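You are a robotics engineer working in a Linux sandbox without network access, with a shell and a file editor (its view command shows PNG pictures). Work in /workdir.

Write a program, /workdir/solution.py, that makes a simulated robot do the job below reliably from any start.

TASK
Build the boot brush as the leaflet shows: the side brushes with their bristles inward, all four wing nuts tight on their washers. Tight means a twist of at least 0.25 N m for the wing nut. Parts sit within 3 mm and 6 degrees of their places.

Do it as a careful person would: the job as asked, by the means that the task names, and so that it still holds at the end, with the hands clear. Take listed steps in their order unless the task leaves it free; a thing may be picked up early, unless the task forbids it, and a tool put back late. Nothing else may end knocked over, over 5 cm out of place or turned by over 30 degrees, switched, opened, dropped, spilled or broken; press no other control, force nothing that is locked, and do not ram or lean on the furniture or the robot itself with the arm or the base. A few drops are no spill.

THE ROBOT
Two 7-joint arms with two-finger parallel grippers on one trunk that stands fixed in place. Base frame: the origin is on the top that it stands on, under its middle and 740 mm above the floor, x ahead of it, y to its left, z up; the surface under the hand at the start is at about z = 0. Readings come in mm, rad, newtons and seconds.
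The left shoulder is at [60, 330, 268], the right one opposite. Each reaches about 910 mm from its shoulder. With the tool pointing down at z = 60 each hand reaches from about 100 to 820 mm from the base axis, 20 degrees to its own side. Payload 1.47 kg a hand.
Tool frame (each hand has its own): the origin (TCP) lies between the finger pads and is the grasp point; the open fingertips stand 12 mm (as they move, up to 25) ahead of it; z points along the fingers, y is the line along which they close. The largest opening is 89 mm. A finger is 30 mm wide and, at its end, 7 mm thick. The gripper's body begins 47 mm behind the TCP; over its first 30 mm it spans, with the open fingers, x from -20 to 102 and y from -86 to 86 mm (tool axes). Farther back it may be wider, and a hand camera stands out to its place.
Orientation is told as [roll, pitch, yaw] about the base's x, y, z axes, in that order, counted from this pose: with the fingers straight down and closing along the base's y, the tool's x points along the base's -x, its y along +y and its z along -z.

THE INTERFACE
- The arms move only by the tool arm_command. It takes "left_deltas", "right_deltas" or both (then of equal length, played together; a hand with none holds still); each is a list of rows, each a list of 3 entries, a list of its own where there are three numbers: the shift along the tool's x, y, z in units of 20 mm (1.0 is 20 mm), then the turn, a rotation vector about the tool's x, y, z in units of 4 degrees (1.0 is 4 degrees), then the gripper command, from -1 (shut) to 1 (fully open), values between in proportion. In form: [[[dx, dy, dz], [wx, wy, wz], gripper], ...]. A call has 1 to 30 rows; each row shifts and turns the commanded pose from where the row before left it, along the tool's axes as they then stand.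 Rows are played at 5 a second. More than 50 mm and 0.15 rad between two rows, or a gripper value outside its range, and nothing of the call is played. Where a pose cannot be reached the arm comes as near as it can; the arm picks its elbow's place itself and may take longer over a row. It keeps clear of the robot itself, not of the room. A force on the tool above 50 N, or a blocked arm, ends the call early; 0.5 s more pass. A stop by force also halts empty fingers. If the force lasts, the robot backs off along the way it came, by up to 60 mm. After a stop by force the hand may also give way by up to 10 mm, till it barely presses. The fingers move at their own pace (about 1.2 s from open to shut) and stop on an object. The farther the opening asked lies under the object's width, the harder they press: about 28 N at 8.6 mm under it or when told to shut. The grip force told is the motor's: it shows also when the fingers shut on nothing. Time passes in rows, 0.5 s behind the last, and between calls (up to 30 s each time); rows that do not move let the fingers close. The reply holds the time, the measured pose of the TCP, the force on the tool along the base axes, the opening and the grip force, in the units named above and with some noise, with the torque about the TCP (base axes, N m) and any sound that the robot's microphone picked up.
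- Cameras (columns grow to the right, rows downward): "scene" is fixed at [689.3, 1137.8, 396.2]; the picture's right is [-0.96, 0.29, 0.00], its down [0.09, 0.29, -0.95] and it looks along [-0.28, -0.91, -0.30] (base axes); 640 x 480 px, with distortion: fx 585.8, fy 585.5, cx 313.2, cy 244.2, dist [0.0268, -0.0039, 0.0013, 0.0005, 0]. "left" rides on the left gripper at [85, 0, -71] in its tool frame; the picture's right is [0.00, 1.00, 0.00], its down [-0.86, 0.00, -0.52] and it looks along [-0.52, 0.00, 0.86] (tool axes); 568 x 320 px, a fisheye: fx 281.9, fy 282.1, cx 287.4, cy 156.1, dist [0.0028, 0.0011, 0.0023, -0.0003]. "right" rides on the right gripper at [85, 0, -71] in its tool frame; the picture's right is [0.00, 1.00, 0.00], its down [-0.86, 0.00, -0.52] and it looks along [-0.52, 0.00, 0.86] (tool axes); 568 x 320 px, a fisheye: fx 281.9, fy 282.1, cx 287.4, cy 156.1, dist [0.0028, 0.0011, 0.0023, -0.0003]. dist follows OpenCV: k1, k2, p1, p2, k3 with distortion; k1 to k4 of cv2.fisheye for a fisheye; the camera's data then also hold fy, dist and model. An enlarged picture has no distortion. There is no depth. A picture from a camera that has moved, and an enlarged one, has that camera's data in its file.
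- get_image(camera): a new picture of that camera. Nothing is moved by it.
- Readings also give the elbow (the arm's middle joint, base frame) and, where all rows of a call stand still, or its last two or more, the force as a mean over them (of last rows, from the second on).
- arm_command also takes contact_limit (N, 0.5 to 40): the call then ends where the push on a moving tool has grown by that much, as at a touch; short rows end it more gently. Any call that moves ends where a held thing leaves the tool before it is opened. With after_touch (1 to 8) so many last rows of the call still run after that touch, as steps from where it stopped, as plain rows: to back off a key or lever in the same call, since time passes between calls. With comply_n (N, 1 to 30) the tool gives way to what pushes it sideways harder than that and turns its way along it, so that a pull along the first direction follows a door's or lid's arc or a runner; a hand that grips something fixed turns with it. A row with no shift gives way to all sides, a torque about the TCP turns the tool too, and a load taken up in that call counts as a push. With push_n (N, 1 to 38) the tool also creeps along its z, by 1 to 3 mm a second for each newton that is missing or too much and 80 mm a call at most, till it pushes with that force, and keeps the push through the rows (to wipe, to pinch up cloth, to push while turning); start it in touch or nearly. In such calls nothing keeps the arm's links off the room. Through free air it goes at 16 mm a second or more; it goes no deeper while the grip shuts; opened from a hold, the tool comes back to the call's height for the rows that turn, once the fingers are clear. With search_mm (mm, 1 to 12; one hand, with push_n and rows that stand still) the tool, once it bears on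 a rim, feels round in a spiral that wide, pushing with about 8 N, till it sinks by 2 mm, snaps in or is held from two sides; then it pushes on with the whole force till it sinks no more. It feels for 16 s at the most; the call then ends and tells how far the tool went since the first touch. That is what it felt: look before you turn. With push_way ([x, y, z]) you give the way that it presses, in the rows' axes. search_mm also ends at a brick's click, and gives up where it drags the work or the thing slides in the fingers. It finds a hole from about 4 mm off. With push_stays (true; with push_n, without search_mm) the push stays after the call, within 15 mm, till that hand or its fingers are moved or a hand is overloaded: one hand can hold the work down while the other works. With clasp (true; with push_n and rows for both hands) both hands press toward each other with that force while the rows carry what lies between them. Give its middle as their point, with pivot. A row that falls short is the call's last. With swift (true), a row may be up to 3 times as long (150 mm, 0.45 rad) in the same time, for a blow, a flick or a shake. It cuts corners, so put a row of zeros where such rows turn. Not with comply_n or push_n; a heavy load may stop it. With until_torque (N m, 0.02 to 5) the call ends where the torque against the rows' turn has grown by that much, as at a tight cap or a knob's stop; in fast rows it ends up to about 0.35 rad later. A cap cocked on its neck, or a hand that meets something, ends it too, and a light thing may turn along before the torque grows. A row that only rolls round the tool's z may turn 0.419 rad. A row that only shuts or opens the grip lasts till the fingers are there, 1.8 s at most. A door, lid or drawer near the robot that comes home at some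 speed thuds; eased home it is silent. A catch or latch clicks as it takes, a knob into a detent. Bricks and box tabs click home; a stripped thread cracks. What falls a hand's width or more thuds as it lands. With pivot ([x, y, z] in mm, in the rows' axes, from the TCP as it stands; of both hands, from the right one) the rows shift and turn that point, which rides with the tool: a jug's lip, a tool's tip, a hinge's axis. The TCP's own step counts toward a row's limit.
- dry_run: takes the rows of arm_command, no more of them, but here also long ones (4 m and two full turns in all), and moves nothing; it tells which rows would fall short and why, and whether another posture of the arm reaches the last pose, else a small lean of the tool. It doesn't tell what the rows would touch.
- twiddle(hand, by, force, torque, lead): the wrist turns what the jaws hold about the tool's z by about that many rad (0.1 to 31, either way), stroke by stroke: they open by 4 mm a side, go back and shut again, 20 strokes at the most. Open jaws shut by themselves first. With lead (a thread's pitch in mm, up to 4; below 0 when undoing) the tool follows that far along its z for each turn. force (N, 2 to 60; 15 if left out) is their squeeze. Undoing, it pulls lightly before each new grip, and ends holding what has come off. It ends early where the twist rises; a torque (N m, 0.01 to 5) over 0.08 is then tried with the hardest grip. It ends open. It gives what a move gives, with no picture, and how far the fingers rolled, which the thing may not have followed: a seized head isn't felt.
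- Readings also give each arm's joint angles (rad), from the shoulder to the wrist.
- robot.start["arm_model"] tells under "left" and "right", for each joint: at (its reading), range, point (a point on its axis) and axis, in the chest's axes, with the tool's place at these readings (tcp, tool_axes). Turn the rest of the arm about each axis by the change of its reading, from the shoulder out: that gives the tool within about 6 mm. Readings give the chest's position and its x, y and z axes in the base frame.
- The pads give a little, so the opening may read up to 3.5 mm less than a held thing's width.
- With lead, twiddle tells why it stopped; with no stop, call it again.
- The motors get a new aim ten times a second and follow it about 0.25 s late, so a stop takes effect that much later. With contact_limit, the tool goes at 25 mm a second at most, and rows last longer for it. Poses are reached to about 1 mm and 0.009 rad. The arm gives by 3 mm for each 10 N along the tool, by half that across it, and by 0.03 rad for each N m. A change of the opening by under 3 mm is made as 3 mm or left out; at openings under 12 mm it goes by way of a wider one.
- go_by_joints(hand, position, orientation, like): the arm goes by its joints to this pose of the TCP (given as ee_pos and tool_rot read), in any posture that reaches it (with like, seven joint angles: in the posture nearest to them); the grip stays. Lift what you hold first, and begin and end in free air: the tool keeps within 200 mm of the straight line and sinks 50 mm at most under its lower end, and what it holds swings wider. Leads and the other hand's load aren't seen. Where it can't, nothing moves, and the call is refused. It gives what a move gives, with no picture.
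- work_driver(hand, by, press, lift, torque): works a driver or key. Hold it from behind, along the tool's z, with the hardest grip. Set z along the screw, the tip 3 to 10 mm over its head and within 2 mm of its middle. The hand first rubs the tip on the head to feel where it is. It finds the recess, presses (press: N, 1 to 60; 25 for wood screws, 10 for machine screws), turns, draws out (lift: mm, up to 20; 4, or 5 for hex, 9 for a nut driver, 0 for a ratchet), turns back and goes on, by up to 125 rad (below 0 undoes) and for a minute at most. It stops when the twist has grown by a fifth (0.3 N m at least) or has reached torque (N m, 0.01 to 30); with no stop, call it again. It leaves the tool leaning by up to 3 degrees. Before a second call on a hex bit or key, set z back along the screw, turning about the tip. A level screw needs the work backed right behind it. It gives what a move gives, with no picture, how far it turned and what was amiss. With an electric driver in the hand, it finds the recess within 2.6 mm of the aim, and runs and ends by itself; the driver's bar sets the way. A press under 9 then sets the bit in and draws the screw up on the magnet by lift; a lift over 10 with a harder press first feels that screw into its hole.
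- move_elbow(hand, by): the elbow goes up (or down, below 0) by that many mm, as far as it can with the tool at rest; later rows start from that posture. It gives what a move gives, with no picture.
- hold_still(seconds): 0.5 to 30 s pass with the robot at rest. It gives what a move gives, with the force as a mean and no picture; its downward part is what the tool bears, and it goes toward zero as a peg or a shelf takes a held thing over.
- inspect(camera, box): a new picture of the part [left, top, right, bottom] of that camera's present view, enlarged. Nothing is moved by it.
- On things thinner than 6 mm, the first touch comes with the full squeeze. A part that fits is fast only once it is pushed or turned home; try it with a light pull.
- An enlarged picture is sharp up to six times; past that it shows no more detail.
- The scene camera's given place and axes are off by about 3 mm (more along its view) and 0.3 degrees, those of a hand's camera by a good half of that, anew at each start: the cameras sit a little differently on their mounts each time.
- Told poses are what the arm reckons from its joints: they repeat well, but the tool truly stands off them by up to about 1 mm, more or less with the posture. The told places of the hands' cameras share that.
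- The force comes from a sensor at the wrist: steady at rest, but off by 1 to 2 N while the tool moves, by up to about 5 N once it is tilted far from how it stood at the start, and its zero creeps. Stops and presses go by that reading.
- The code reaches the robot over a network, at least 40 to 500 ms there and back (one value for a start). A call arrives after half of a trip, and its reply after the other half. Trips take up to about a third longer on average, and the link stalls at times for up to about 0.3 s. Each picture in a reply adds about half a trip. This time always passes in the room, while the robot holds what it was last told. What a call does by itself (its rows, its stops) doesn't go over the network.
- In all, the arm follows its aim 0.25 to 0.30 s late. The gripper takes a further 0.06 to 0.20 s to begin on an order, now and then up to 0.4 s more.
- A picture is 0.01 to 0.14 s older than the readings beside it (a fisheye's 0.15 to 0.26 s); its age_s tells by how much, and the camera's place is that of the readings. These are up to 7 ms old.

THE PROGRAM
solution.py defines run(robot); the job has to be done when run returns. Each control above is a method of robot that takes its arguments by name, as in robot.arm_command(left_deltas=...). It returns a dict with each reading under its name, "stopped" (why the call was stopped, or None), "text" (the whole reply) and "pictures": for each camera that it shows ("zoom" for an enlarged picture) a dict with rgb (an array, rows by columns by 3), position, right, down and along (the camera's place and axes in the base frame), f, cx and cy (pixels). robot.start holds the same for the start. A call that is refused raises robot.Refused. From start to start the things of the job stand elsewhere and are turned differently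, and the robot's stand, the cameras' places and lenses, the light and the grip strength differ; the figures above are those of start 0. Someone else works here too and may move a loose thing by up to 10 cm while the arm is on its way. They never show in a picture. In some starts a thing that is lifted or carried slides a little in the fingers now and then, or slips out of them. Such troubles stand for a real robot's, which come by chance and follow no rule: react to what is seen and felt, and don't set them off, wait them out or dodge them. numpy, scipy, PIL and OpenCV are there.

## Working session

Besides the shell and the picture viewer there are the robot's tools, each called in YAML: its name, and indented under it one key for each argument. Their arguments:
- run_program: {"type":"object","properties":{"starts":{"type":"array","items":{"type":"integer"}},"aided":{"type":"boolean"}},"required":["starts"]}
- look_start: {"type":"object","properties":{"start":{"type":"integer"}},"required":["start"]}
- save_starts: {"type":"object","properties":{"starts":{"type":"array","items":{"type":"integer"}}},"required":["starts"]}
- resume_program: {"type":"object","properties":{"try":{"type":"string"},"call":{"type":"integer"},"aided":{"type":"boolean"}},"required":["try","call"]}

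Start 0 reads:
time_s: 0.0
left_ee_pos: [411.5, 491.4, 298.8]
left_tool_rot: [0.0, 0.0, 0.002]
left_wrist_force: [0.0, 0.0, 0.0]
left_torque: [0.0, 0.0, 0.0]
left_opening: 88.8
left_gripper_force: 0.0
left_joint angles: [-0.82, -0.333, 0.335, 2.154, 0.113, 1.306, 2.611]
left_elbow: [38.8, 283.0, 561.0]
right_ee_pos: [457.5, 68.6, 254.2]
right_tool_rot: [-0.002, 0.002, -0.002]
right_wrist_force: [0.0, 0.0, 0.0]
right_torque: [0.0, 0.0, 0.0]
right_opening: 88.8
right_gripper_force: 0.1
right_joint angles: [0.723, 0.304, 0.077, 1.578, -0.024, 1.262, -2.339]
right_elbow: [161.0, -236.2, 532.0]
chest position: [0.1, -0.1, 268.1]
chest axes: [[1.0, 0.0, 0.0], [0.0, 1.0, 0.0], [0.0, 0.0, 1.0]]
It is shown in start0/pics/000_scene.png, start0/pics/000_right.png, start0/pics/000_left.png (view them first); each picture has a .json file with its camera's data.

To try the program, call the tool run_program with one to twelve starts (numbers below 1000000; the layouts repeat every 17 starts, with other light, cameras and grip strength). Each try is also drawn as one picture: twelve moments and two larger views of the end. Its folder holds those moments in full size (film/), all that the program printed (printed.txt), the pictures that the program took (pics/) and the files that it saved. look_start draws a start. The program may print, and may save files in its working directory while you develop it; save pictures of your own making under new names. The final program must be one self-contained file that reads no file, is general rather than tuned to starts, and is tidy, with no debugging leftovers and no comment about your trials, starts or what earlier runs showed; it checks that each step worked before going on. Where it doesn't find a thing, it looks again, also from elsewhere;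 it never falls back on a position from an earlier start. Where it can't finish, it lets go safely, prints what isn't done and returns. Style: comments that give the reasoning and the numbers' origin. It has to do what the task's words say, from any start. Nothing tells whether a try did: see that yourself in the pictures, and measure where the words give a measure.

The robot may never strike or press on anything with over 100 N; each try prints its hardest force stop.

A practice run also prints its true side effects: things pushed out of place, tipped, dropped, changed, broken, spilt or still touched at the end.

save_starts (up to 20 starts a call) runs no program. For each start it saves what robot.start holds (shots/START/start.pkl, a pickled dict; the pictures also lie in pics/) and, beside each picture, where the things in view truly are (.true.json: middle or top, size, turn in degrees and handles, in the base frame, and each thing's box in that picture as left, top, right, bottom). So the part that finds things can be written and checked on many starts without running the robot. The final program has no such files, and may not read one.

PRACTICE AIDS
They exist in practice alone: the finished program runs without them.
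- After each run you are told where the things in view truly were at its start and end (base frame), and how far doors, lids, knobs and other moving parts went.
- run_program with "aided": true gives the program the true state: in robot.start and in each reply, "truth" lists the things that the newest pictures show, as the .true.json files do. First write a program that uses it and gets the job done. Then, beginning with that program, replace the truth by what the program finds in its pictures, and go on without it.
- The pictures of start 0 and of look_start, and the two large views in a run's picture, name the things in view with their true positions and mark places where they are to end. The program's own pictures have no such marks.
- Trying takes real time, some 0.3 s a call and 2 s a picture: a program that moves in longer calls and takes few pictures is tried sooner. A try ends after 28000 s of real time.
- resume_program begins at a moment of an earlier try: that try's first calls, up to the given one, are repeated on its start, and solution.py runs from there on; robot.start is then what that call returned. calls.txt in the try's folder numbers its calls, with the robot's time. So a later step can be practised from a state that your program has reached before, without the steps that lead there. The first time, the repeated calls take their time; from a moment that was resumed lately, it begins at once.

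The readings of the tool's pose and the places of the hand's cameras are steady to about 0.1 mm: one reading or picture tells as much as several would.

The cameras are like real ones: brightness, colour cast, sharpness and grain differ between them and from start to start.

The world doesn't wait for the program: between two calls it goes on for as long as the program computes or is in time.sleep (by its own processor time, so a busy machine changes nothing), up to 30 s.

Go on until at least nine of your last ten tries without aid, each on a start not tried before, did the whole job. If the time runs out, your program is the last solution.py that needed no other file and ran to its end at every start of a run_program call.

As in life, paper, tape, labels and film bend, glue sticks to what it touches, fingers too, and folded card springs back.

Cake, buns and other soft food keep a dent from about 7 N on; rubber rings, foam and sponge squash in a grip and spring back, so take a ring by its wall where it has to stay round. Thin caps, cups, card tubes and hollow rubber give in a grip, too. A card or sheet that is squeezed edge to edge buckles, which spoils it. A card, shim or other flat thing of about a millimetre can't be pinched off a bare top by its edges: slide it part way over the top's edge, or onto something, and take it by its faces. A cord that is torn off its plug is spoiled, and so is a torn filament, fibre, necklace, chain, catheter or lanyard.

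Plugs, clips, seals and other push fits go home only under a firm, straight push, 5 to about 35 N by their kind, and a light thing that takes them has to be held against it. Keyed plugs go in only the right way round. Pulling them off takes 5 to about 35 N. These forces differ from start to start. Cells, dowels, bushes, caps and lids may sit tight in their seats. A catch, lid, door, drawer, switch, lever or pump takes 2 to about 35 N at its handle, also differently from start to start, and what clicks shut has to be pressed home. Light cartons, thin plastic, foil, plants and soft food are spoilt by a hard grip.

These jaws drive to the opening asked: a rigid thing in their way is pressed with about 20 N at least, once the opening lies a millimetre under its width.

```bash
cd /workdir; ls -laR . | head -50; cat start0/pics/*.json; nproc; free -g; python3 -c "import cv2, scipy, numpy; print(cv2.__version__, scipy.__version__, numpy.__version__)"; pip list 2>/dev/null
```

```text
.:
total 16
drwxr-xr-x  4 agent agent 4096 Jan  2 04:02 .
drwxr-xr-x 22 root  root  4096 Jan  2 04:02 ..
drwxr-xr-x  2 agent agent 4096 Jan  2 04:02 pics
drwxr-xr-x  3 agent agent 4096 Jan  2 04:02 start0

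./pics:
total 8
drwxr-xr-x 2 agent agent 4096 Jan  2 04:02 .
drwxr-xr-x 4 agent agent 4096 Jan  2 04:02 ..

./start0:
total 12
drwxr-xr-x 3 agent agent 4096 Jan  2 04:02 .
drwxr-xr-x 4 agent agent 4096 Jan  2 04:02 ..
drwxr-xr-x 2 agent agent 4096 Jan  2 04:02 pics

./start0/pics:
total 1000
drwxr-xr-x 2 agent agent   4096 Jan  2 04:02 .
drwxr-xr-x 3 agent agent   4096 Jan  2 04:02 ..
-rw-r--r-- 1 agent agent    268 Jan  1  1970 000_left.json
-rw-r--r-- 1 agent agent 277653 Jan  1  1970 000_left.png
-rw-r--r-- 1 agent agent    267 Jan  1  1970 000_right.json
-rw-r--r-- 1 agent agent 270539 Jan  1  1970 000_right.png
-rw-r--r-- 1 agent agent    274 Jan  1  1970 000_scene.json
-rw-r--r-- 1 agent agent 448811 Jan  1  1970 000_scene.png
{"position": [326.5, 491.8, 370.5], "right": [-0.0031, 1.0, -0.001], "down": [0.8557, 0.0032, 0.5175], "along": [0.5175, 0.0007, -0.8557], "f": 281.9, "cx": 287.4, "cy": 156.1, "fy": 282.1, "dist": [0.0028, 0.0011, 0.0023, -0.0003], "model": "fisheye", "age_s": 0.196}{"position": [373.9, 70.5, 325.8], "right": [0.0004, 1.0, -0.0009], "down": [0.8569, 0.0002, 0.5155], "along": [0.5155, -0.001, -0.8569], "f": 281.9, "cx": 287.4, "cy": 156.1, "fy": 282.1, "dist": [0.0028, 0.0011, 0.0023, -0.0003], "model": "fisheye", "age_s": 0.202}{"position": [689.3, 1137.8, 396.2], "right": [-0.9561, 0.2929, 0.0], "down": [0.0884, 0.2887, -0.9533], "along": [-0.2792, -0.9115, -0.3019], "f": 585.8, "cx": 313.2, "cy": 244.2, "fy": 585.5, "dist": [0.0268, -0.0039, 0.0013, 0.0005, 0], "model": "radial", "age_s": 0.089}2
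               total        used        free      shared  buff/cache   available
Mem:               3           0           3           0           0           3
Swap:              0           0           0
4.12.0 1.16.1 2.3.5
```

View /workdir/start0/pics/000_scene.png

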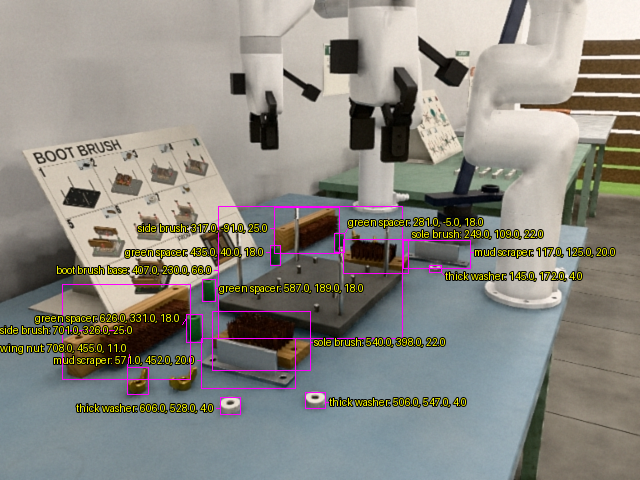

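View /workdir/start0/pics/000_right.png

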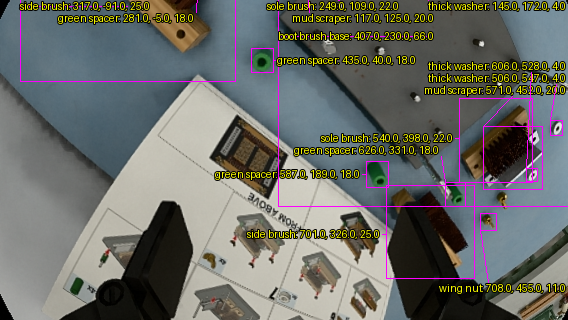

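View /workdir/start0/pics/000_left.png

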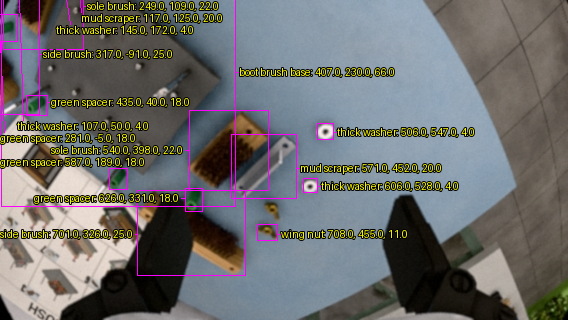

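save_starts:
  starts: [0,1,2,3,4,5,6,7,8,9,10,11,12,13,14,15,16]

```text
shots/0: start.pkl, pics/000_scene.true.json, pics/000_right.true.json, pics/000_left.true.json
shots/1: start.pkl, pics/000_scene.true.json, pics/000_right.true.json, pics/000_left.true.json
shots/2: start.pkl, pics/000_scene.true.json, pics/000_right.true.json, pics/000_left.true.json
shots/3: start.pkl, pics/000_scene.true.json, pics/000_right.true.json, pics/000_left.true.json
shots/4: start.pkl, pics/000_scene.true.json, pics/000_right.true.json, pics/000_left.true.json
shots/5: start.pkl, pics/000_scene.true.json, pics/000_right.true.json, pics/000_left.true.json
shots/6: start.pkl, pics/000_scene.true.json, pics/000_right.true.json, pics/000_left.true.json
shots/7: start.pkl, pics/000_scene.true.json, pics/000_right.true.json, pics/000_left.true.json
shots/8: start.pkl, pics/000_scene.true.json, pics/000_right.true.json, pics/000_left.true.json
shots/9: start.pkl, pics/000_scene.true.json, pics/000_right.true.json, pics/000_left.true.json
shots/10: start.pkl, pics/000_scene.true.json, pics/000_right.true.json, pics/000_left.true.json
shots/11: start.pkl, pics/000_scene.true.json, pics/000_right.true.json, pics/000_left.true.json
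shots/12: start.pkl, pics/000_scene.true.json, pics/000_right.true.json, pics/000_left.true.json
shots/13: start.pkl, pics/000_scene.true.json, pics/000_right.true.json, pics/000_left.true.json
shots/14: start.pkl, pics/000_scene.true.json, pics/000_right.true.json, pics/000_left.true.json
shots/15: start.pkl, pics/000_scene.true.json, pics/000_right.true.json, pics/000_left.true.json
shots/16: start.pkl, pics/000_scene.true.json, pics/000_right.true.json, pics/000_left.true.json
```

```bash
cd /workdir; ls shots/0 shots/0/pics; cat shots/0/pics/000_scene.true.json; python3 -c "
import pickle
d=pickle.load(open('shots/0/start.pkl','rb'))
for k,v in d.items():
    if k=='pictures':
        for c,p in v.items(): print(c,{a:(b.shape if hasattr(b,'shape') and b.ndim>1 else b) for a,b in p.items()})
    else: print(k,':',v)
"
```

```text
shots/0:
pics
start.pkl

shots/0/pics:
000_left.json
000_left.png
000_left.true.json
000_right.json
000_right.png
000_right.true.json
000_scene.json
000_scene.png
000_scene.true.json
{"time_s": 0.0, "things": [{"name": "boot brush base", "centre": [407.0, 230.0, 66.0], "size": [270.0, 220.0, 131.0], "yaw": -135.0, "tilt": 0, "foot_top_z": [0.0, 131.0], "box": [218, 206, 402, 338]}, {"name": "sole brush", "centre": [540.0, 398.0, 22.0], "size": [54.0, 130.0, 43.0], "yaw": -136.0, "tilt": 0, "foot_top_z": [0.0, 43.0], "box": [212, 311, 310, 370]}, {"name": "mud scraper", "centre": [571.0, 452.0, 20.0], "size": [26.0, 130.0, 40.0], "yaw": -132.0, "tilt": 0, "foot_top_z": [0.0, 40.0], "box": [201, 338, 295, 388]}, {"name": "side brush", "centre": [701.0, 326.0, 25.0], "size": [220.0, 55.0, 50.0], "yaw": 46.0, "tilt": 0, "foot_top_z": [0.0, 50.0], "box": [62, 284, 190, 379]}, {"name": "sole brush", "centre": [249.0, 109.0, 22.0], "size": [54.0,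 130.0, 43.0], "yaw": -129.0, "tilt": 0, "foot_top_z": [0.0, 43.0], "box": [343, 239, 408, 273]}, {"name": "mud scraper", "centre": [117.0, 125.0, 20.0], "size": [26.0, 130.0, 40.0], "yaw": -133.0, "tilt": 0, "foot_top_z": [0.0, 40.0], "box": [403, 240, 470, 268]}, {"name": "side brush", "centre": [317.0, -91.0, 25.0], "size": [220.0, 55.0, 50.0], "yaw": 41.0, "tilt": 0, "foot_top_z": [0.0, 50.0], "box": [274, 207, 339, 253]}, {"name": "green spacer", "centre": [587.0, 189.0, 18.0], "size": [20.0, 19.0, 36.0], "yaw": -129.0, "tilt": 0, "foot_top_z": [0.0, 36.0], "box": [202, 279, 215, 301]}, {"name": "thick washer", "centre": [506.0, 547.0, 4.0], "size": [24.0, 23.0, 8.0], "yaw": -132.0, "tilt": 0, "foot_top_z": [0.0, 8.0], "box": [305, 392, 325, 408]}, {"name": "green spacer", "centre": [626.0, 331.0, 18.0], "size": [20.0, 19.0, 36.0], "yaw": -157.0, "tilt": 0, "foot_top_z": [0.0, 36.0], "box": [186, 314, 202, 342]}, {"name": "thick washer", "centre": [606.0, 528.0, 4.0], "size": [24.0, 23.0, 8.0], "yaw": -127.0, "tilt": 0, "foot_top_z": [0.0, 8.0], "box": [220, 397, 240, 414]}, {"name": "green spacer", "centre": [435.0, 40.0, 18.0], "size": [20.0, 19.0, 36.0], "yaw": -122.0, "tilt": 0, "foot_top_z": [0.0, 36.0], "box": [270, 245, 280, 265]}, {"name": "thick washer", "centre": [107.0, 50.0, 4.0], "size": [24.0, 23.0, 8.0], "yaw": -125.0, "tilt": 0, "foot_top_z": [0.0, 8.0]}, {"name": "green spacer", "centre": [281.0, -5.0, 18.0], "size": [20.0, 19.0, 36.0], "yaw": -111.0, "tilt": 0, "foot_top_z": [0.0, 36.0], "box": [334, 233, 344, 252]}, {"name": "thick washer", "centre": [145.0, 172.0, 4.0], "size": [24.0, 23.0, 8.0], "yaw": -157.0, "tilt": 0, "foot_top_z": [0.0, 8.0], "box": [429, 265, 441, 272]}, {"name": "wing nut", "centre": [708.0, 455.0, 11.0], "size": [40.0, 18.0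, 22.0], "yaw": -122.0, "tilt": 0, "foot_top_z": [0.0, 22.0], "box": [127, 367, 148, 394]}]}stopped : None
text : time_s: 0.0
left_ee_pos: [411.5, 491.4, 298.8]
left_tool_rot: [0.0, 0.0, 0.002]
left_wrist_force: [0.0, 0.0, 0.0]
left_torque: [0.0, 0.0, 0.0]
left_opening: 88.8
left_gripper_force: 0.0
left_joint angles: [-0.82, -0.333, 0.335, 2.154, 0.113, 1.306, 2.611]
left_elbow: [38.8, 283.0, 561.0]
right_ee_pos: [457.5, 68.6, 254.2]
right_tool_rot: [-0.002, 0.002, -0.002]
right_wrist_force: [0.0, 0.0, 0.0]
right_torque: [0.0, 0.0, 0.0]
right_opening: 88.8
right_gripper_force: 0.1
right_joint angles: [0.723, 0.304, 0.077, 1.578, -0.024, 1.262, -2.339]
right_elbow: [161.0, -236.2, 532.0]
chest position: [0.1, -0.1, 268.1]
chest axes: [[1.0, 0.0, 0.0], [0.0, 1.0, 0.0], [0.0, 0.0, 1.0]]
time_s : 0.0
left_ee_pos : [411.5, 491.4, 298.8]
left_tool_rot : [0.0, 0.0, 0.002]
left_wrist_force : [0.0, 0.0, 0.0]
left_torque : [0.0, 0.0, 0.0]
left_opening : 88.8
left_gripper_force : 0.0
left_joint angles : [-0.82, -0.333, 0.335, 2.154, 0.113, 1.306, 2.611]
left_elbow : [38.8, 283.0, 561.0]
right_ee_pos : [457.5, 68.6, 254.2]
right_tool_rot : [-0.002, 0.002, -0.002]
right_wrist_force : [0.0, 0.0, 0.0]
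right_torque : [0.0, 0.0, 0.0]
right_opening : 88.8
right_gripper_force : 0.1
right_joint angles : [0.723, 0.304, 0.077, 1.578, -0.024, 1.262, -2.339]
right_elbow : [161.0, -236.2, 532.0]
chest position : [0.1, -0.1, 268.1]
chest axes : [[1.0, 0.0, 0.0], [0.0, 1.0, 0.0], [0.0, 0.0, 1.0]]
scene {'position': array([ 689.3, 1137.8,  396.2]), 'right': array([-0.9561,  0.2929,  0.    ]), 'down': array([ 0.0884,  0.2887, -0.9533]), 'along': array([-0.2792, -0.9115, -0.3019]), 'f': 585.8, 'cx': 313.2, 'cy': 244.2, 'fy': 585.5, 'dist': array([ 0.0268, -0.0039,  0.0013,  0.0005,  0.    ]), 'model': 'radial', 'age_s': 0.089, 'rgb': (480, 640, 3)}
right {'position': array([373.9,  70.5, 325.8]), 'right': array([ 4.e-04,  1.e+00, -9.e-04]), 'down': array([8.569e-01, 2.000e-04, 5.155e-01]), 'along': array([ 0.5155, -0.001 , -0.8569]), 'f': 281.9, 'cx': 287.4, 'cy': 156.1, 'fy': 282.1, 'dist': array([ 0.0028,  0.0011,  0.0023, -0.0003]), 'model': 'fisheye', 'age_s': 0.202, 'rgb': (320, 568, 3)}
left {'position': array([326.5, 491.8, 370.5]), 'right': array([-0.0031,  1.    , -0.001 ]), 'down': array([0.8557, 0.0032, 0.5175]), 'along': array([ 5.175e-01,  7.000e-04, -8.557e-01]), 'f': 281.9, 'cx': 287.4, 'cy': 156.1, 'fy': 282.1, 'dist': array([ 0.0028,  0.0011,  0.0023, -0.0003]), 'model': 'fisheye', 'age_s': 0.196, 'rgb': (320, 568, 3)}
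arm_model : {'left': {'at': [-0.82083, -0.33266, 0.33475, 2.15356, 0.11257, 1.30481, 2.61101], 'range': [[-3.05433, 3.05433], [-2.02458, 2.05949], [-3.05433, 3.05433], [-0.05236, 3.15905], [-3.05433, 3.05433], [-1.65806, 3.10669], [-3.05433, 3.05433]], 'point': [[60.0, 330.0, 0.0], [60.0, 330.0, 0.0], [-5.2, 260.0, 277.0], [39.4, 282.5, 293.2], [345.9, 453.2, 277.5], [345.9, 453.2, 277.5], [411.4, 491.7, 180.5]], 'axis': [[0.0, 0.0, -1.0], [-0.7317, 0.6816, 0.0], [0.2226, 0.2389, -0.9452], [-0.4794, 0.871, 0.1073], [-0.8313, -0.4899, 0.2627], [-0.508, 0.8614, -0.0011], [-0.0008, 0.0009, 1.0]], 'slides': [False, False, False, False, False, False, False], 'tcp': [411.5, 491.5, 30.7], 'tool_axes': [[-1.0, -0.0023, -0.0008], [-0.0023, 1.0, -0.0009], [0.0008, -0.0009, -1.0]]}, 'right': {'at': [0.72222, 0.30439, 0.07679, 1.57725, -0.02374, 1.26257, -2.33787], 'range': [[-3.05433, 3.05433], [-2.02458, 2.05949], [-3.05433, 3.05433], [-0.05236, 3.15905], [-3.05433, 3.05433], [-1.65806, 3.10669], [-3.05433, 3.05433]], 'point': [[60.0, -330.0, 0.0], [60.0, -330.0, 0.0], [125.9, -271.9, 279.6], [160.7, -235.9, 263.9], [405.1, 14.4, 233.2], [405.1, 14.4, 233.2], [457.7, 69.0, 136.0]], 'axis': [[0.0, 0.0, 1.0], [-0.661, 0.7503, 0.0], [0.2249, 0.1982, 0.954], [-0.714, 0.6998, 0.023], [0.6616, 0.6851, -0.305], [-0.7193, 0.6947, 0.0003], [-0.0015, -0.001, -1.0]], 'slides': [False, False, False, False, False, False, False], 'tcp': [457.5, 68.8, -13.7], 'tool_axes': [[-1.0, 0.001, 0.0015], [0.0009, 1.0, -0.001], [-0.0015, -0.001, -1.0]]}}
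```

```bash
cd /workdir; cat > /tmp/lay.py <<'E'
import json,pickle,numpy as np
from PIL import Image
for s in range(17):
    d=pickle.load(open(f'shots/{s}/start.pkl','rb'))
    seen={}
    for c in ['scene','left','right']:
        for t in json.load(open(f'shots/{s}/pics/000_{c}.true.json'))['things']:
            seen[(t['name'],tuple(t['centre']))]=t
    print('==',s,d['left_ee_pos'],d['right_ee_pos'],d['left_tool_rot'],d['right_tool_rot'],d['pictures']['scene']['position'],d['chest position'])
    for k in sorted(seen): t=seen[k]; print('   ',t['name'],t['centre'],t['size'],t['yaw'],t['tilt'],{a:b for a,b in t.items() if a not in('name','centre','size','yaw','tilt','box','foot_top_z')} or '')
ims=[Image.open(f'shots/{s}/pics/000_scene.png') for s in range(17)]
for k in range(3):
    W=Image.new('RGB',(1920,960))
    for i,im in enumerate(ims[k*6:k*6+6]): W.paste(im,(640*(i%3),480*(i//3)))
    W.save(f'/tmp/sc{k}.png')
E
python3 /tmp/lay.py | head -150
```

```text
== 0 [411.5, 491.4, 298.8] [457.5, 68.6, 254.2] [0.0, 0.0, 0.002] [-0.002, 0.002, -0.002] [ 689.3 1137.8  396.2] [0.1, -0.1, 268.1]
    boot brush base [407.0, 230.0, 66.0] [270.0, 220.0, 131.0] -135.0 0 
    green spacer [281.0, -5.0, 18.0] [20.0, 19.0, 36.0] -111.0 0 
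    green spacer [435.0, 40.0, 18.0] [20.0, 19.0, 36.0] -122.0 0 
    green spacer [587.0, 189.0, 18.0] [20.0, 19.0, 36.0] -129.0 0 
    green spacer [626.0, 331.0, 18.0] [20.0, 19.0, 36.0] -157.0 0 
    mud scraper [117.0, 125.0, 20.0] [26.0, 130.0, 40.0] -133.0 0 
    mud scraper [571.0, 452.0, 20.0] [26.0, 130.0, 40.0] -132.0 0 
    side brush [317.0, -91.0, 25.0] [220.0, 55.0, 50.0] 41.0 0 
    side brush [701.0, 326.0, 25.0] [220.0, 55.0, 50.0] 46.0 0 
    sole brush [249.0, 109.0, 22.0] [54.0, 130.0, 43.0] -129.0 0 
    sole brush [540.0, 398.0, 22.0] [54.0, 130.0, 43.0] -136.0 0 
    thick washer [107.0, 50.0, 4.0] [24.0, 23.0, 8.0] -125.0 0 
    thick washer [145.0, 172.0, 4.0] [24.0, 23.0, 8.0] -157.0 0 
    thick washer [506.0, 547.0, 4.0] [24.0, 23.0, 8.0] -132.0 0 
    thick washer [606.0, 528.0, 4.0] [24.0, 23.0, 8.0] -127.0 0 
    wing nut [708.0, 455.0, 11.0] [40.0, 18.0, 22.0] -122.0 0 
== 1 [343.0, 511.4, 354.3] [389.4, 38.3, 283.4] [0.0, 0.0, -0.002] [0.0, 0.0, 0.0] [ 683.3 1115.5  476.8] [0.0, -0.0, 267.9]
    boot brush base [407.0, 230.0, 66.0] [270.0, 220.0, 131.0] -135.0 0 
    green spacer [248.0, -17.0, 18.0] [20.0, 19.0, 36.0] -131.0 0 
    green spacer [313.0, 34.0, 18.0] [20.0, 19.0, 36.0] -146.0 0 
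    green spacer [533.0, 343.0, 18.0] [20.0, 19.0, 36.0] -123.0 0 
    green spacer [606.0, 211.0, 18.0] [20.0, 19.0, 36.0] -127.0 0 
    mud scraper [189.0, 68.0, 20.0] [26.0, 130.0, 40.0] -139.0 0 
    mud scraper [558.0, 473.0, 20.0] [26.0, 130.0, 40.0] -133.0 0 
    side brush [303.0, -79.0, 25.0] [220.0, 55.0, 50.0] 48.0 0 
    side brush [706.0, 322.0, 25.0] [220.0, 55.0, 50.0] 51.0 0 
    sole brush [247.0, 106.0, 22.0] [54.0, 130.0, 43.0] -131.0 0 
    sole brush [471.0, 441.0, 22.0] [54.0, 130.0, 43.0] -131.0 0 
    thick washer [99.0, 114.0, 4.0] [24.0, 23.0, 8.0] -155.0 0 
    thick washer [130.0, 58.0, 4.0] [24.0, 23.0, 8.0] -146.0 0 
    thick washer [589.0, 574.0, 4.0] [24.0, 23.0, 8.0] -113.0 0 
    thick washer [609.0, 502.0, 4.0] [24.0, 23.0, 8.0] -117.0 0 
    wing nut [685.0, 491.0, 11.0] [40.0, 18.0, 22.0] -153.0 0 
== 2 [419.8, 474.7, 266.9] [387.1, 58.6, 311.5] [0.0, 0.0, 0.0] [-0.002, 0.0, 0.002] [ 824.9 1472.4  511.2] [-0.0, -0.0, 268.0]
    boot brush base [386.0, 257.0, 66.0] [270.0, 220.0, 131.0] -142.0 0 
    green spacer [282.0, -36.0, 18.0] [20.0, 19.0, 36.0] -123.0 0 
    green spacer [434.0, 45.0, 18.0] [20.0, 19.0, 36.0] -137.0 0 
    green spacer [562.0, 184.0, 18.0] [20.0, 19.0, 36.0] -131.0 0 
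    green spacer [622.0, 347.0, 18.0] [20.0, 19.0, 36.0] -156.0 0 
    mud scraper [160.0, 83.0, 20.0] [26.0, 130.0, 40.0] -132.0 0 
    mud scraper [573.0, 465.0, 20.0] [26.0, 130.0, 40.0] -133.0 0 
    side brush [332.0, -87.0, 25.0] [220.0, 55.0, 50.0] 41.0 0 
    side brush [717.0, 356.0, 25.0] [220.0, 55.0, 50.0] 43.0 0 
    sole brush [242.0, 111.0, 22.0] [54.0, 130.0, 43.0] -143.0 0 
    sole brush [507.0, 426.0, 22.0] [54.0, 130.0, 43.0] -133.0 0 
    thick washer [55.0, 90.0, 4.0] [24.0, 23.0, 8.0] -164.0 0 
    thick washer [149.0, 172.0, 4.0] [24.0, 23.0, 8.0] -162.0 0 
    thick washer [460.0, 540.0, 4.0] [24.0, 23.0, 8.0] -100.0 0 
    thick washer [584.0, 537.0, 4.0] [24.0, 23.0, 8.0] -102.0 0 
    wing nut [669.0, 485.0, 11.0] [40.0, 18.0, 22.0] -133.0 0 
== 3 [342.0, 490.9, 340.7] [455.7, 82.3, 304.2] [0.0, -0.005, -0.003] [0.0, -0.002, 0.0] [ 842.  1010.2  550.4] [0.2, -0.1, 267.9]
    boot brush base [407.0, 230.0, 66.0] [270.0, 220.0, 131.0] -135.0 0 
    green spacer [338.0, 59.0, 18.0] [20.0, 19.0, 36.0] -147.0 0 
    green spacer [413.0, 34.0, 18.0] [20.0, 19.0, 36.0] -132.0 0 
    green spacer [588.0, 333.0, 18.0] [20.0, 19.0, 36.0] -137.0 0 
    green spacer [609.0, 366.0, 18.0] [20.0, 19.0, 36.0] -136.0 0 
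    mud scraper [187.0, 48.0, 20.0] [26.0, 130.0, 40.0] -135.0 0 
    mud scraper [528.0, 499.0, 20.0] [26.0, 130.0, 40.0] -124.0 0 
    side brush [288.0, -78.0, 25.0] [220.0, 55.0, 50.0] 46.0 0 
    side brush [690.0, 314.0, 25.0] [220.0, 55.0, 50.0] 45.0 0 
    sole brush [240.0, 109.0, 22.0] [54.0, 130.0, 43.0] -142.0 0 
    sole brush [501.0, 408.0, 22.0] [54.0, 130.0, 43.0] -141.0 0 
    thick washer [97.0, 17.0, 4.0] [24.0, 23.0, 8.0] -130.0 0 
    thick washer [124.0, 184.0, 4.0] [24.0, 23.0, 8.0] -138.0 0 
    thick washer [489.0, 597.0, 4.0] [24.0, 23.0, 8.0] -131.0 0 
    thick washer [571.0, 545.0, 4.0] [24.0, 23.0, 8.0] -130.0 0 
    wing nut [601.0, 432.0, 11.0] [40.0, 18.0, 22.0] -142.0 0 
== 4 [428.5, 476.7, 306.1] [462.1, 29.8, 324.4] [-0.002, 0.0, 0.0] [0.002, 0.0, -0.002] [ 408.1 1207.   491.7] [-0.1, -0.1, 268.0]
    boot brush base [383.0, 227.0, 66.0] [270.0, 220.0, 131.0] -134.0 0 
    green spacer [257.0, -6.0, 18.0] [20.0, 19.0, 36.0] -135.0 0 
    green spacer [313.0, 47.0, 18.0] [20.0, 19.0, 36.0] -132.0 0 
    green spacer [592.0, 271.0, 18.0] [20.0, 19.0, 36.0] -159.0 0 
    green spacer [648.0, 389.0, 18.0] [20.0, 19.0, 36.0] -152.0 0 
    mud scraper [186.0, 64.0, 20.0] [26.0, 130.0, 40.0] -132.0 0 
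    mud scraper [568.0, 449.0, 20.0] [26.0, 130.0, 40.0] -134.0 0 
    side brush [357.0, -43.0, 25.0] [220.0, 55.0, 50.0] 39.0 0 
    side brush [731.0, 261.0, 25.0] [220.0, 55.0, 50.0] 19.0 0 
    sole brush [238.0, 114.0, 22.0] [54.0, 130.0, 43.0] -136.0 0 
    sole brush [471.0, 430.0, 22.0] [54.0, 130.0, 43.0] -114.0 0 
    thick washer [92.0, 64.0, 4.0] [24.0, 23.0, 8.0] -107.0 0 
    thick washer [137.0, 219.0, 4.0] [24.0, 23.0, 8.0] -129.0 0 
    thick washer [575.0, 580.0, 4.0] [24.0, 23.0, 8.0] -113.0 0 
    thick washer [645.0, 515.0, 4.0] [24.0, 23.0, 8.0] -160.0 0 
    wing nut [654.0, 462.0, 11.0] [40.0, 18.0, 22.0] -120.0 0 
== 5 [384.4, 447.9, 317.9] [387.8, 54.1, 316.3] [0.0, 0.0, 0.0] [-0.002, 0.0, 0.0] [ 603.4 1473.3  650. ] [0.0, 0.1, 267.9]
    boot brush base [389.0, 248.0, 66.0] [270.0, 220.0, 131.0] -140.0 0 
    green spacer [309.0, 78.0, 18.0] [20.0, 19.0, 36.0] -108.0 0 
    green spacer [502.0, 54.0, 18.0] [20.0, 19.0, 36.0] -169.0 0 
    green spacer [593.0, 326.0, 18.0] [20.0, 19.0, 36.0] -131.0 0 
    green spacer [633.0, 364.0, 18.0] [20.0, 19.0, 36.0] -156.0 0 
    mud scraper [190.0, 66.0, 20.0] [26.0, 130.0, 40.0] -137.0 0 
    mud scraper [569.0, 449.0, 20.0] [26.0, 130.0, 40.0] -130.0 0 
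    side brush [321.0, -72.0, 25.0] [220.0, 55.0, 50.0] 51.0 0 
    side brush [724.0, 301.0, 25.0] [220.0, 55.0, 50.0] 38.0 0 
    sole brush [203.0, 141.0, 22.0] [54.0, 130.0, 43.0] -139.0 0 
    sole brush [498.0, 421.0, 22.0] [54.0, 130.0, 43.0] -134.0 0 
    thick washer [97.0, 127.0, 4.0] [24.0, 23.0, 8.0] -111.0 0 
    thick washer [116.0, 39.0, 4.0] [24.0, 23.0, 8.0] -156.0 0 
    thick washer [570.0, 559.0, 4.0] [24.0, 23.0, 8.0] -131.0 0 
    thick washer [611.0, 510.0, 4.0] [24.0, 23.0, 8.0] -118.0 0 
    wing nut [683.0, 495.0, 11.0] [40.0, 18.0, 22.0] -158.0 0 
== 6 [425.7, 453.1, 299.3] [459.4, 53.3, 264.2] [0.0, 0.0, -0.002] [0.0, 0.0, 0.0] [ 682.1 1161.1  521.4] [0.1, 0.1, 267.9]
    boot brush base [373.0, 255.0, 66.0] [270.0, 220.0, 131.0] -131.0 0 
    green spacer [299.0, 23.0, 18.0] [20.0, 19.0, 36.0] -127.0 0 
    green spacer [341.0, 43.0, 18.0] [20.0, 19.0, 36.0] -140.0 0 
    green spacer [559.0, 221.0, 18.0] [20.0, 19.0, 36.0] -119.0 0 
    green spacer [626.0, 301.0, 18.0] [20.0, 19.0, 36.0] -145.0 0 
    mud scraper [156.0, 90.0, 20.0] [26.0, 130.0, 40.0] -135.0 0 
    mud scraper [541.0, 484.0, 20.0] [26.0, 130.0, 40.0] -137.0 0 
    side brush [375.0, -28.0, 25.0] [220.0, 55.0, 50.0] 52.0 0 
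    side brush [734.0, 287.0, 25.0] [220.0, 55.0, 50.0] 37.0 0 
    sole brush [237.0, 111.0, 22.0] [54.0, 130.0, 43.0] -130.0 0 
    sole brush [504.0, 412.0, 22.0] [54.0, 130.0, 43.0] -140.0 0 
    thick washer [45.0, 121.0, 4.0] [24.0, 23.0, 8.0] -112.0 0 
    thick washer [157.0, -34.0, 4.0] [24.0, 23.0, 8.0] -130.0 0 
    thick washer [463.0, 580.0, 4.0] [24.0, 23.0, 8.0] -148.0 0 
    thick washer [531.0, 558.0, 4.0] [24.0, 23.0, 8.0] -118.0 0 
    wing nut [657.0, 439.0, 11.0] [40.0, 18.0, 22.0] -150.0 0 
== 7 [359.2, 530.7, 354.0] [461.9, 28.3, 260.1] [0.0, 0.0, 0.0] [0.0, 0.0, 0.0] [ 399.3 1142.   549.8] [0.1, -0.1, 267.8]
    boot brush base [382.0, 247.0, 66.0] [270.0, 220.0, 131.0] -135.0 0 
    green spacer [267.0, 32.0, 18.0] [20.0, 19.0, 36.0] -132.0 0 
    green spacer [433.0, 97.0, 18.0] [20.0, 19.0, 36.0] -150.0 0 
    green spacer [592.0, 318.0, 18.0] [20.0, 19.0, 36.0] -127.0 0 
    green spacer [638.0, 382.0, 18.0] [20.0, 19.0, 36.0] -144.0 0 
    mud scraper [159.0, 80.0, 20.0] [26.0, 130.0, 40.0] -137.0 0 
    mud scraper [543.0, 475.0, 20.0] [26.0, 130.0, 40.0] -130.0 0 
    side brush [337.0, -38.0, 25.0] [220.0, 55.0, 50.0] 44.0 0 
    side brush [673.0, 306.0, 25.0] [220.0, 55.0, 50.0] 47.0 0 
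    sole brush [223.0, 131.0, 22.0] [54.0, 130.0, 43.0] -126.0 0 
    sole brush [517.0, 390.0, 22.0] [54.0, 130.0, 43.0] -146.0 0 
    thick washer [79.0, 86.0, 4.0] [24.0, 23.0, 8.0] -129.0 0 
    thick washer [188.0, -11.0, 4.0] [24.0, 23.0, 8.0] -140.0 0 
    thick washer [497.0, 571.0, 4.0] [24.0, 23.0, 8.0] -121.0 0 
    thick washer [613.0, 520.0, 4.0] [24.0, 23.0, 8.0] -141.0 0 
    wing nut [675.0, 460.0, 11.0] [40.0, 18.0, 22.0] -142.0 0 
== 8 [393.0, 488.8, 272.7] [461.0, 43.8, 251.2] [0.0, 0.0, 0.0] [0.002, 0.0, 0.0] [ 772.8 1041.2  537.4] [0.2, 0.1, 268.0]
    boot brush base [390.0, 255.0, 66.0] [270.0, 220.0, 131.0] -131.0 0 
    green spacer [283.0, 7.0, 18.0] [20.0, 19.0, 36.0] -135.0 0 
    green spacer [309.0, 50.0, 18.0] [20.0, 19.0, 36.0] -128.0 0 
    green spacer [570.0, 352.0, 18.0] [20.0, 19.0, 36.0] -134.0 0 
    green spacer [644.0, 371.0, 18.0] [20.0, 19.0, 36.0] -158.0 0 
    mud scraper [185.0, 51.0, 20.0] [26.0, 130.0, 40.0] -136.0 0 
    mud scraper [569.0, 463.0, 20.0] [26.0, 130.0, 40.0] -141.0 0 
    side brush [301.0, -63.0, 25.0] [220.0, 55.0, 50.0] 45.0 0 
    side brush [690.0, 314.0, 25.0] [220.0, 55.0, 50.0] 45.0 0 
    sole brush [237.0, 117.0, 22.0] [54.0, 130.0, 43.0] -143.0 0 
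    sole brush [502.0, 422.0, 22.0] [54.0, 130.0, 43.0] -128.0 0 
    thick washer [70.0, 79.0, 4.0] [24.0, 23.0, 8.0] -160.0 0 
    thick washer [143.0, 184.0, 4.0] [24.0, 23.0, 8.0] -115.0 0 Exception ignored on flushing sys.stdout:
BrokenPipeError: [Errno 32] Broken pipe
```

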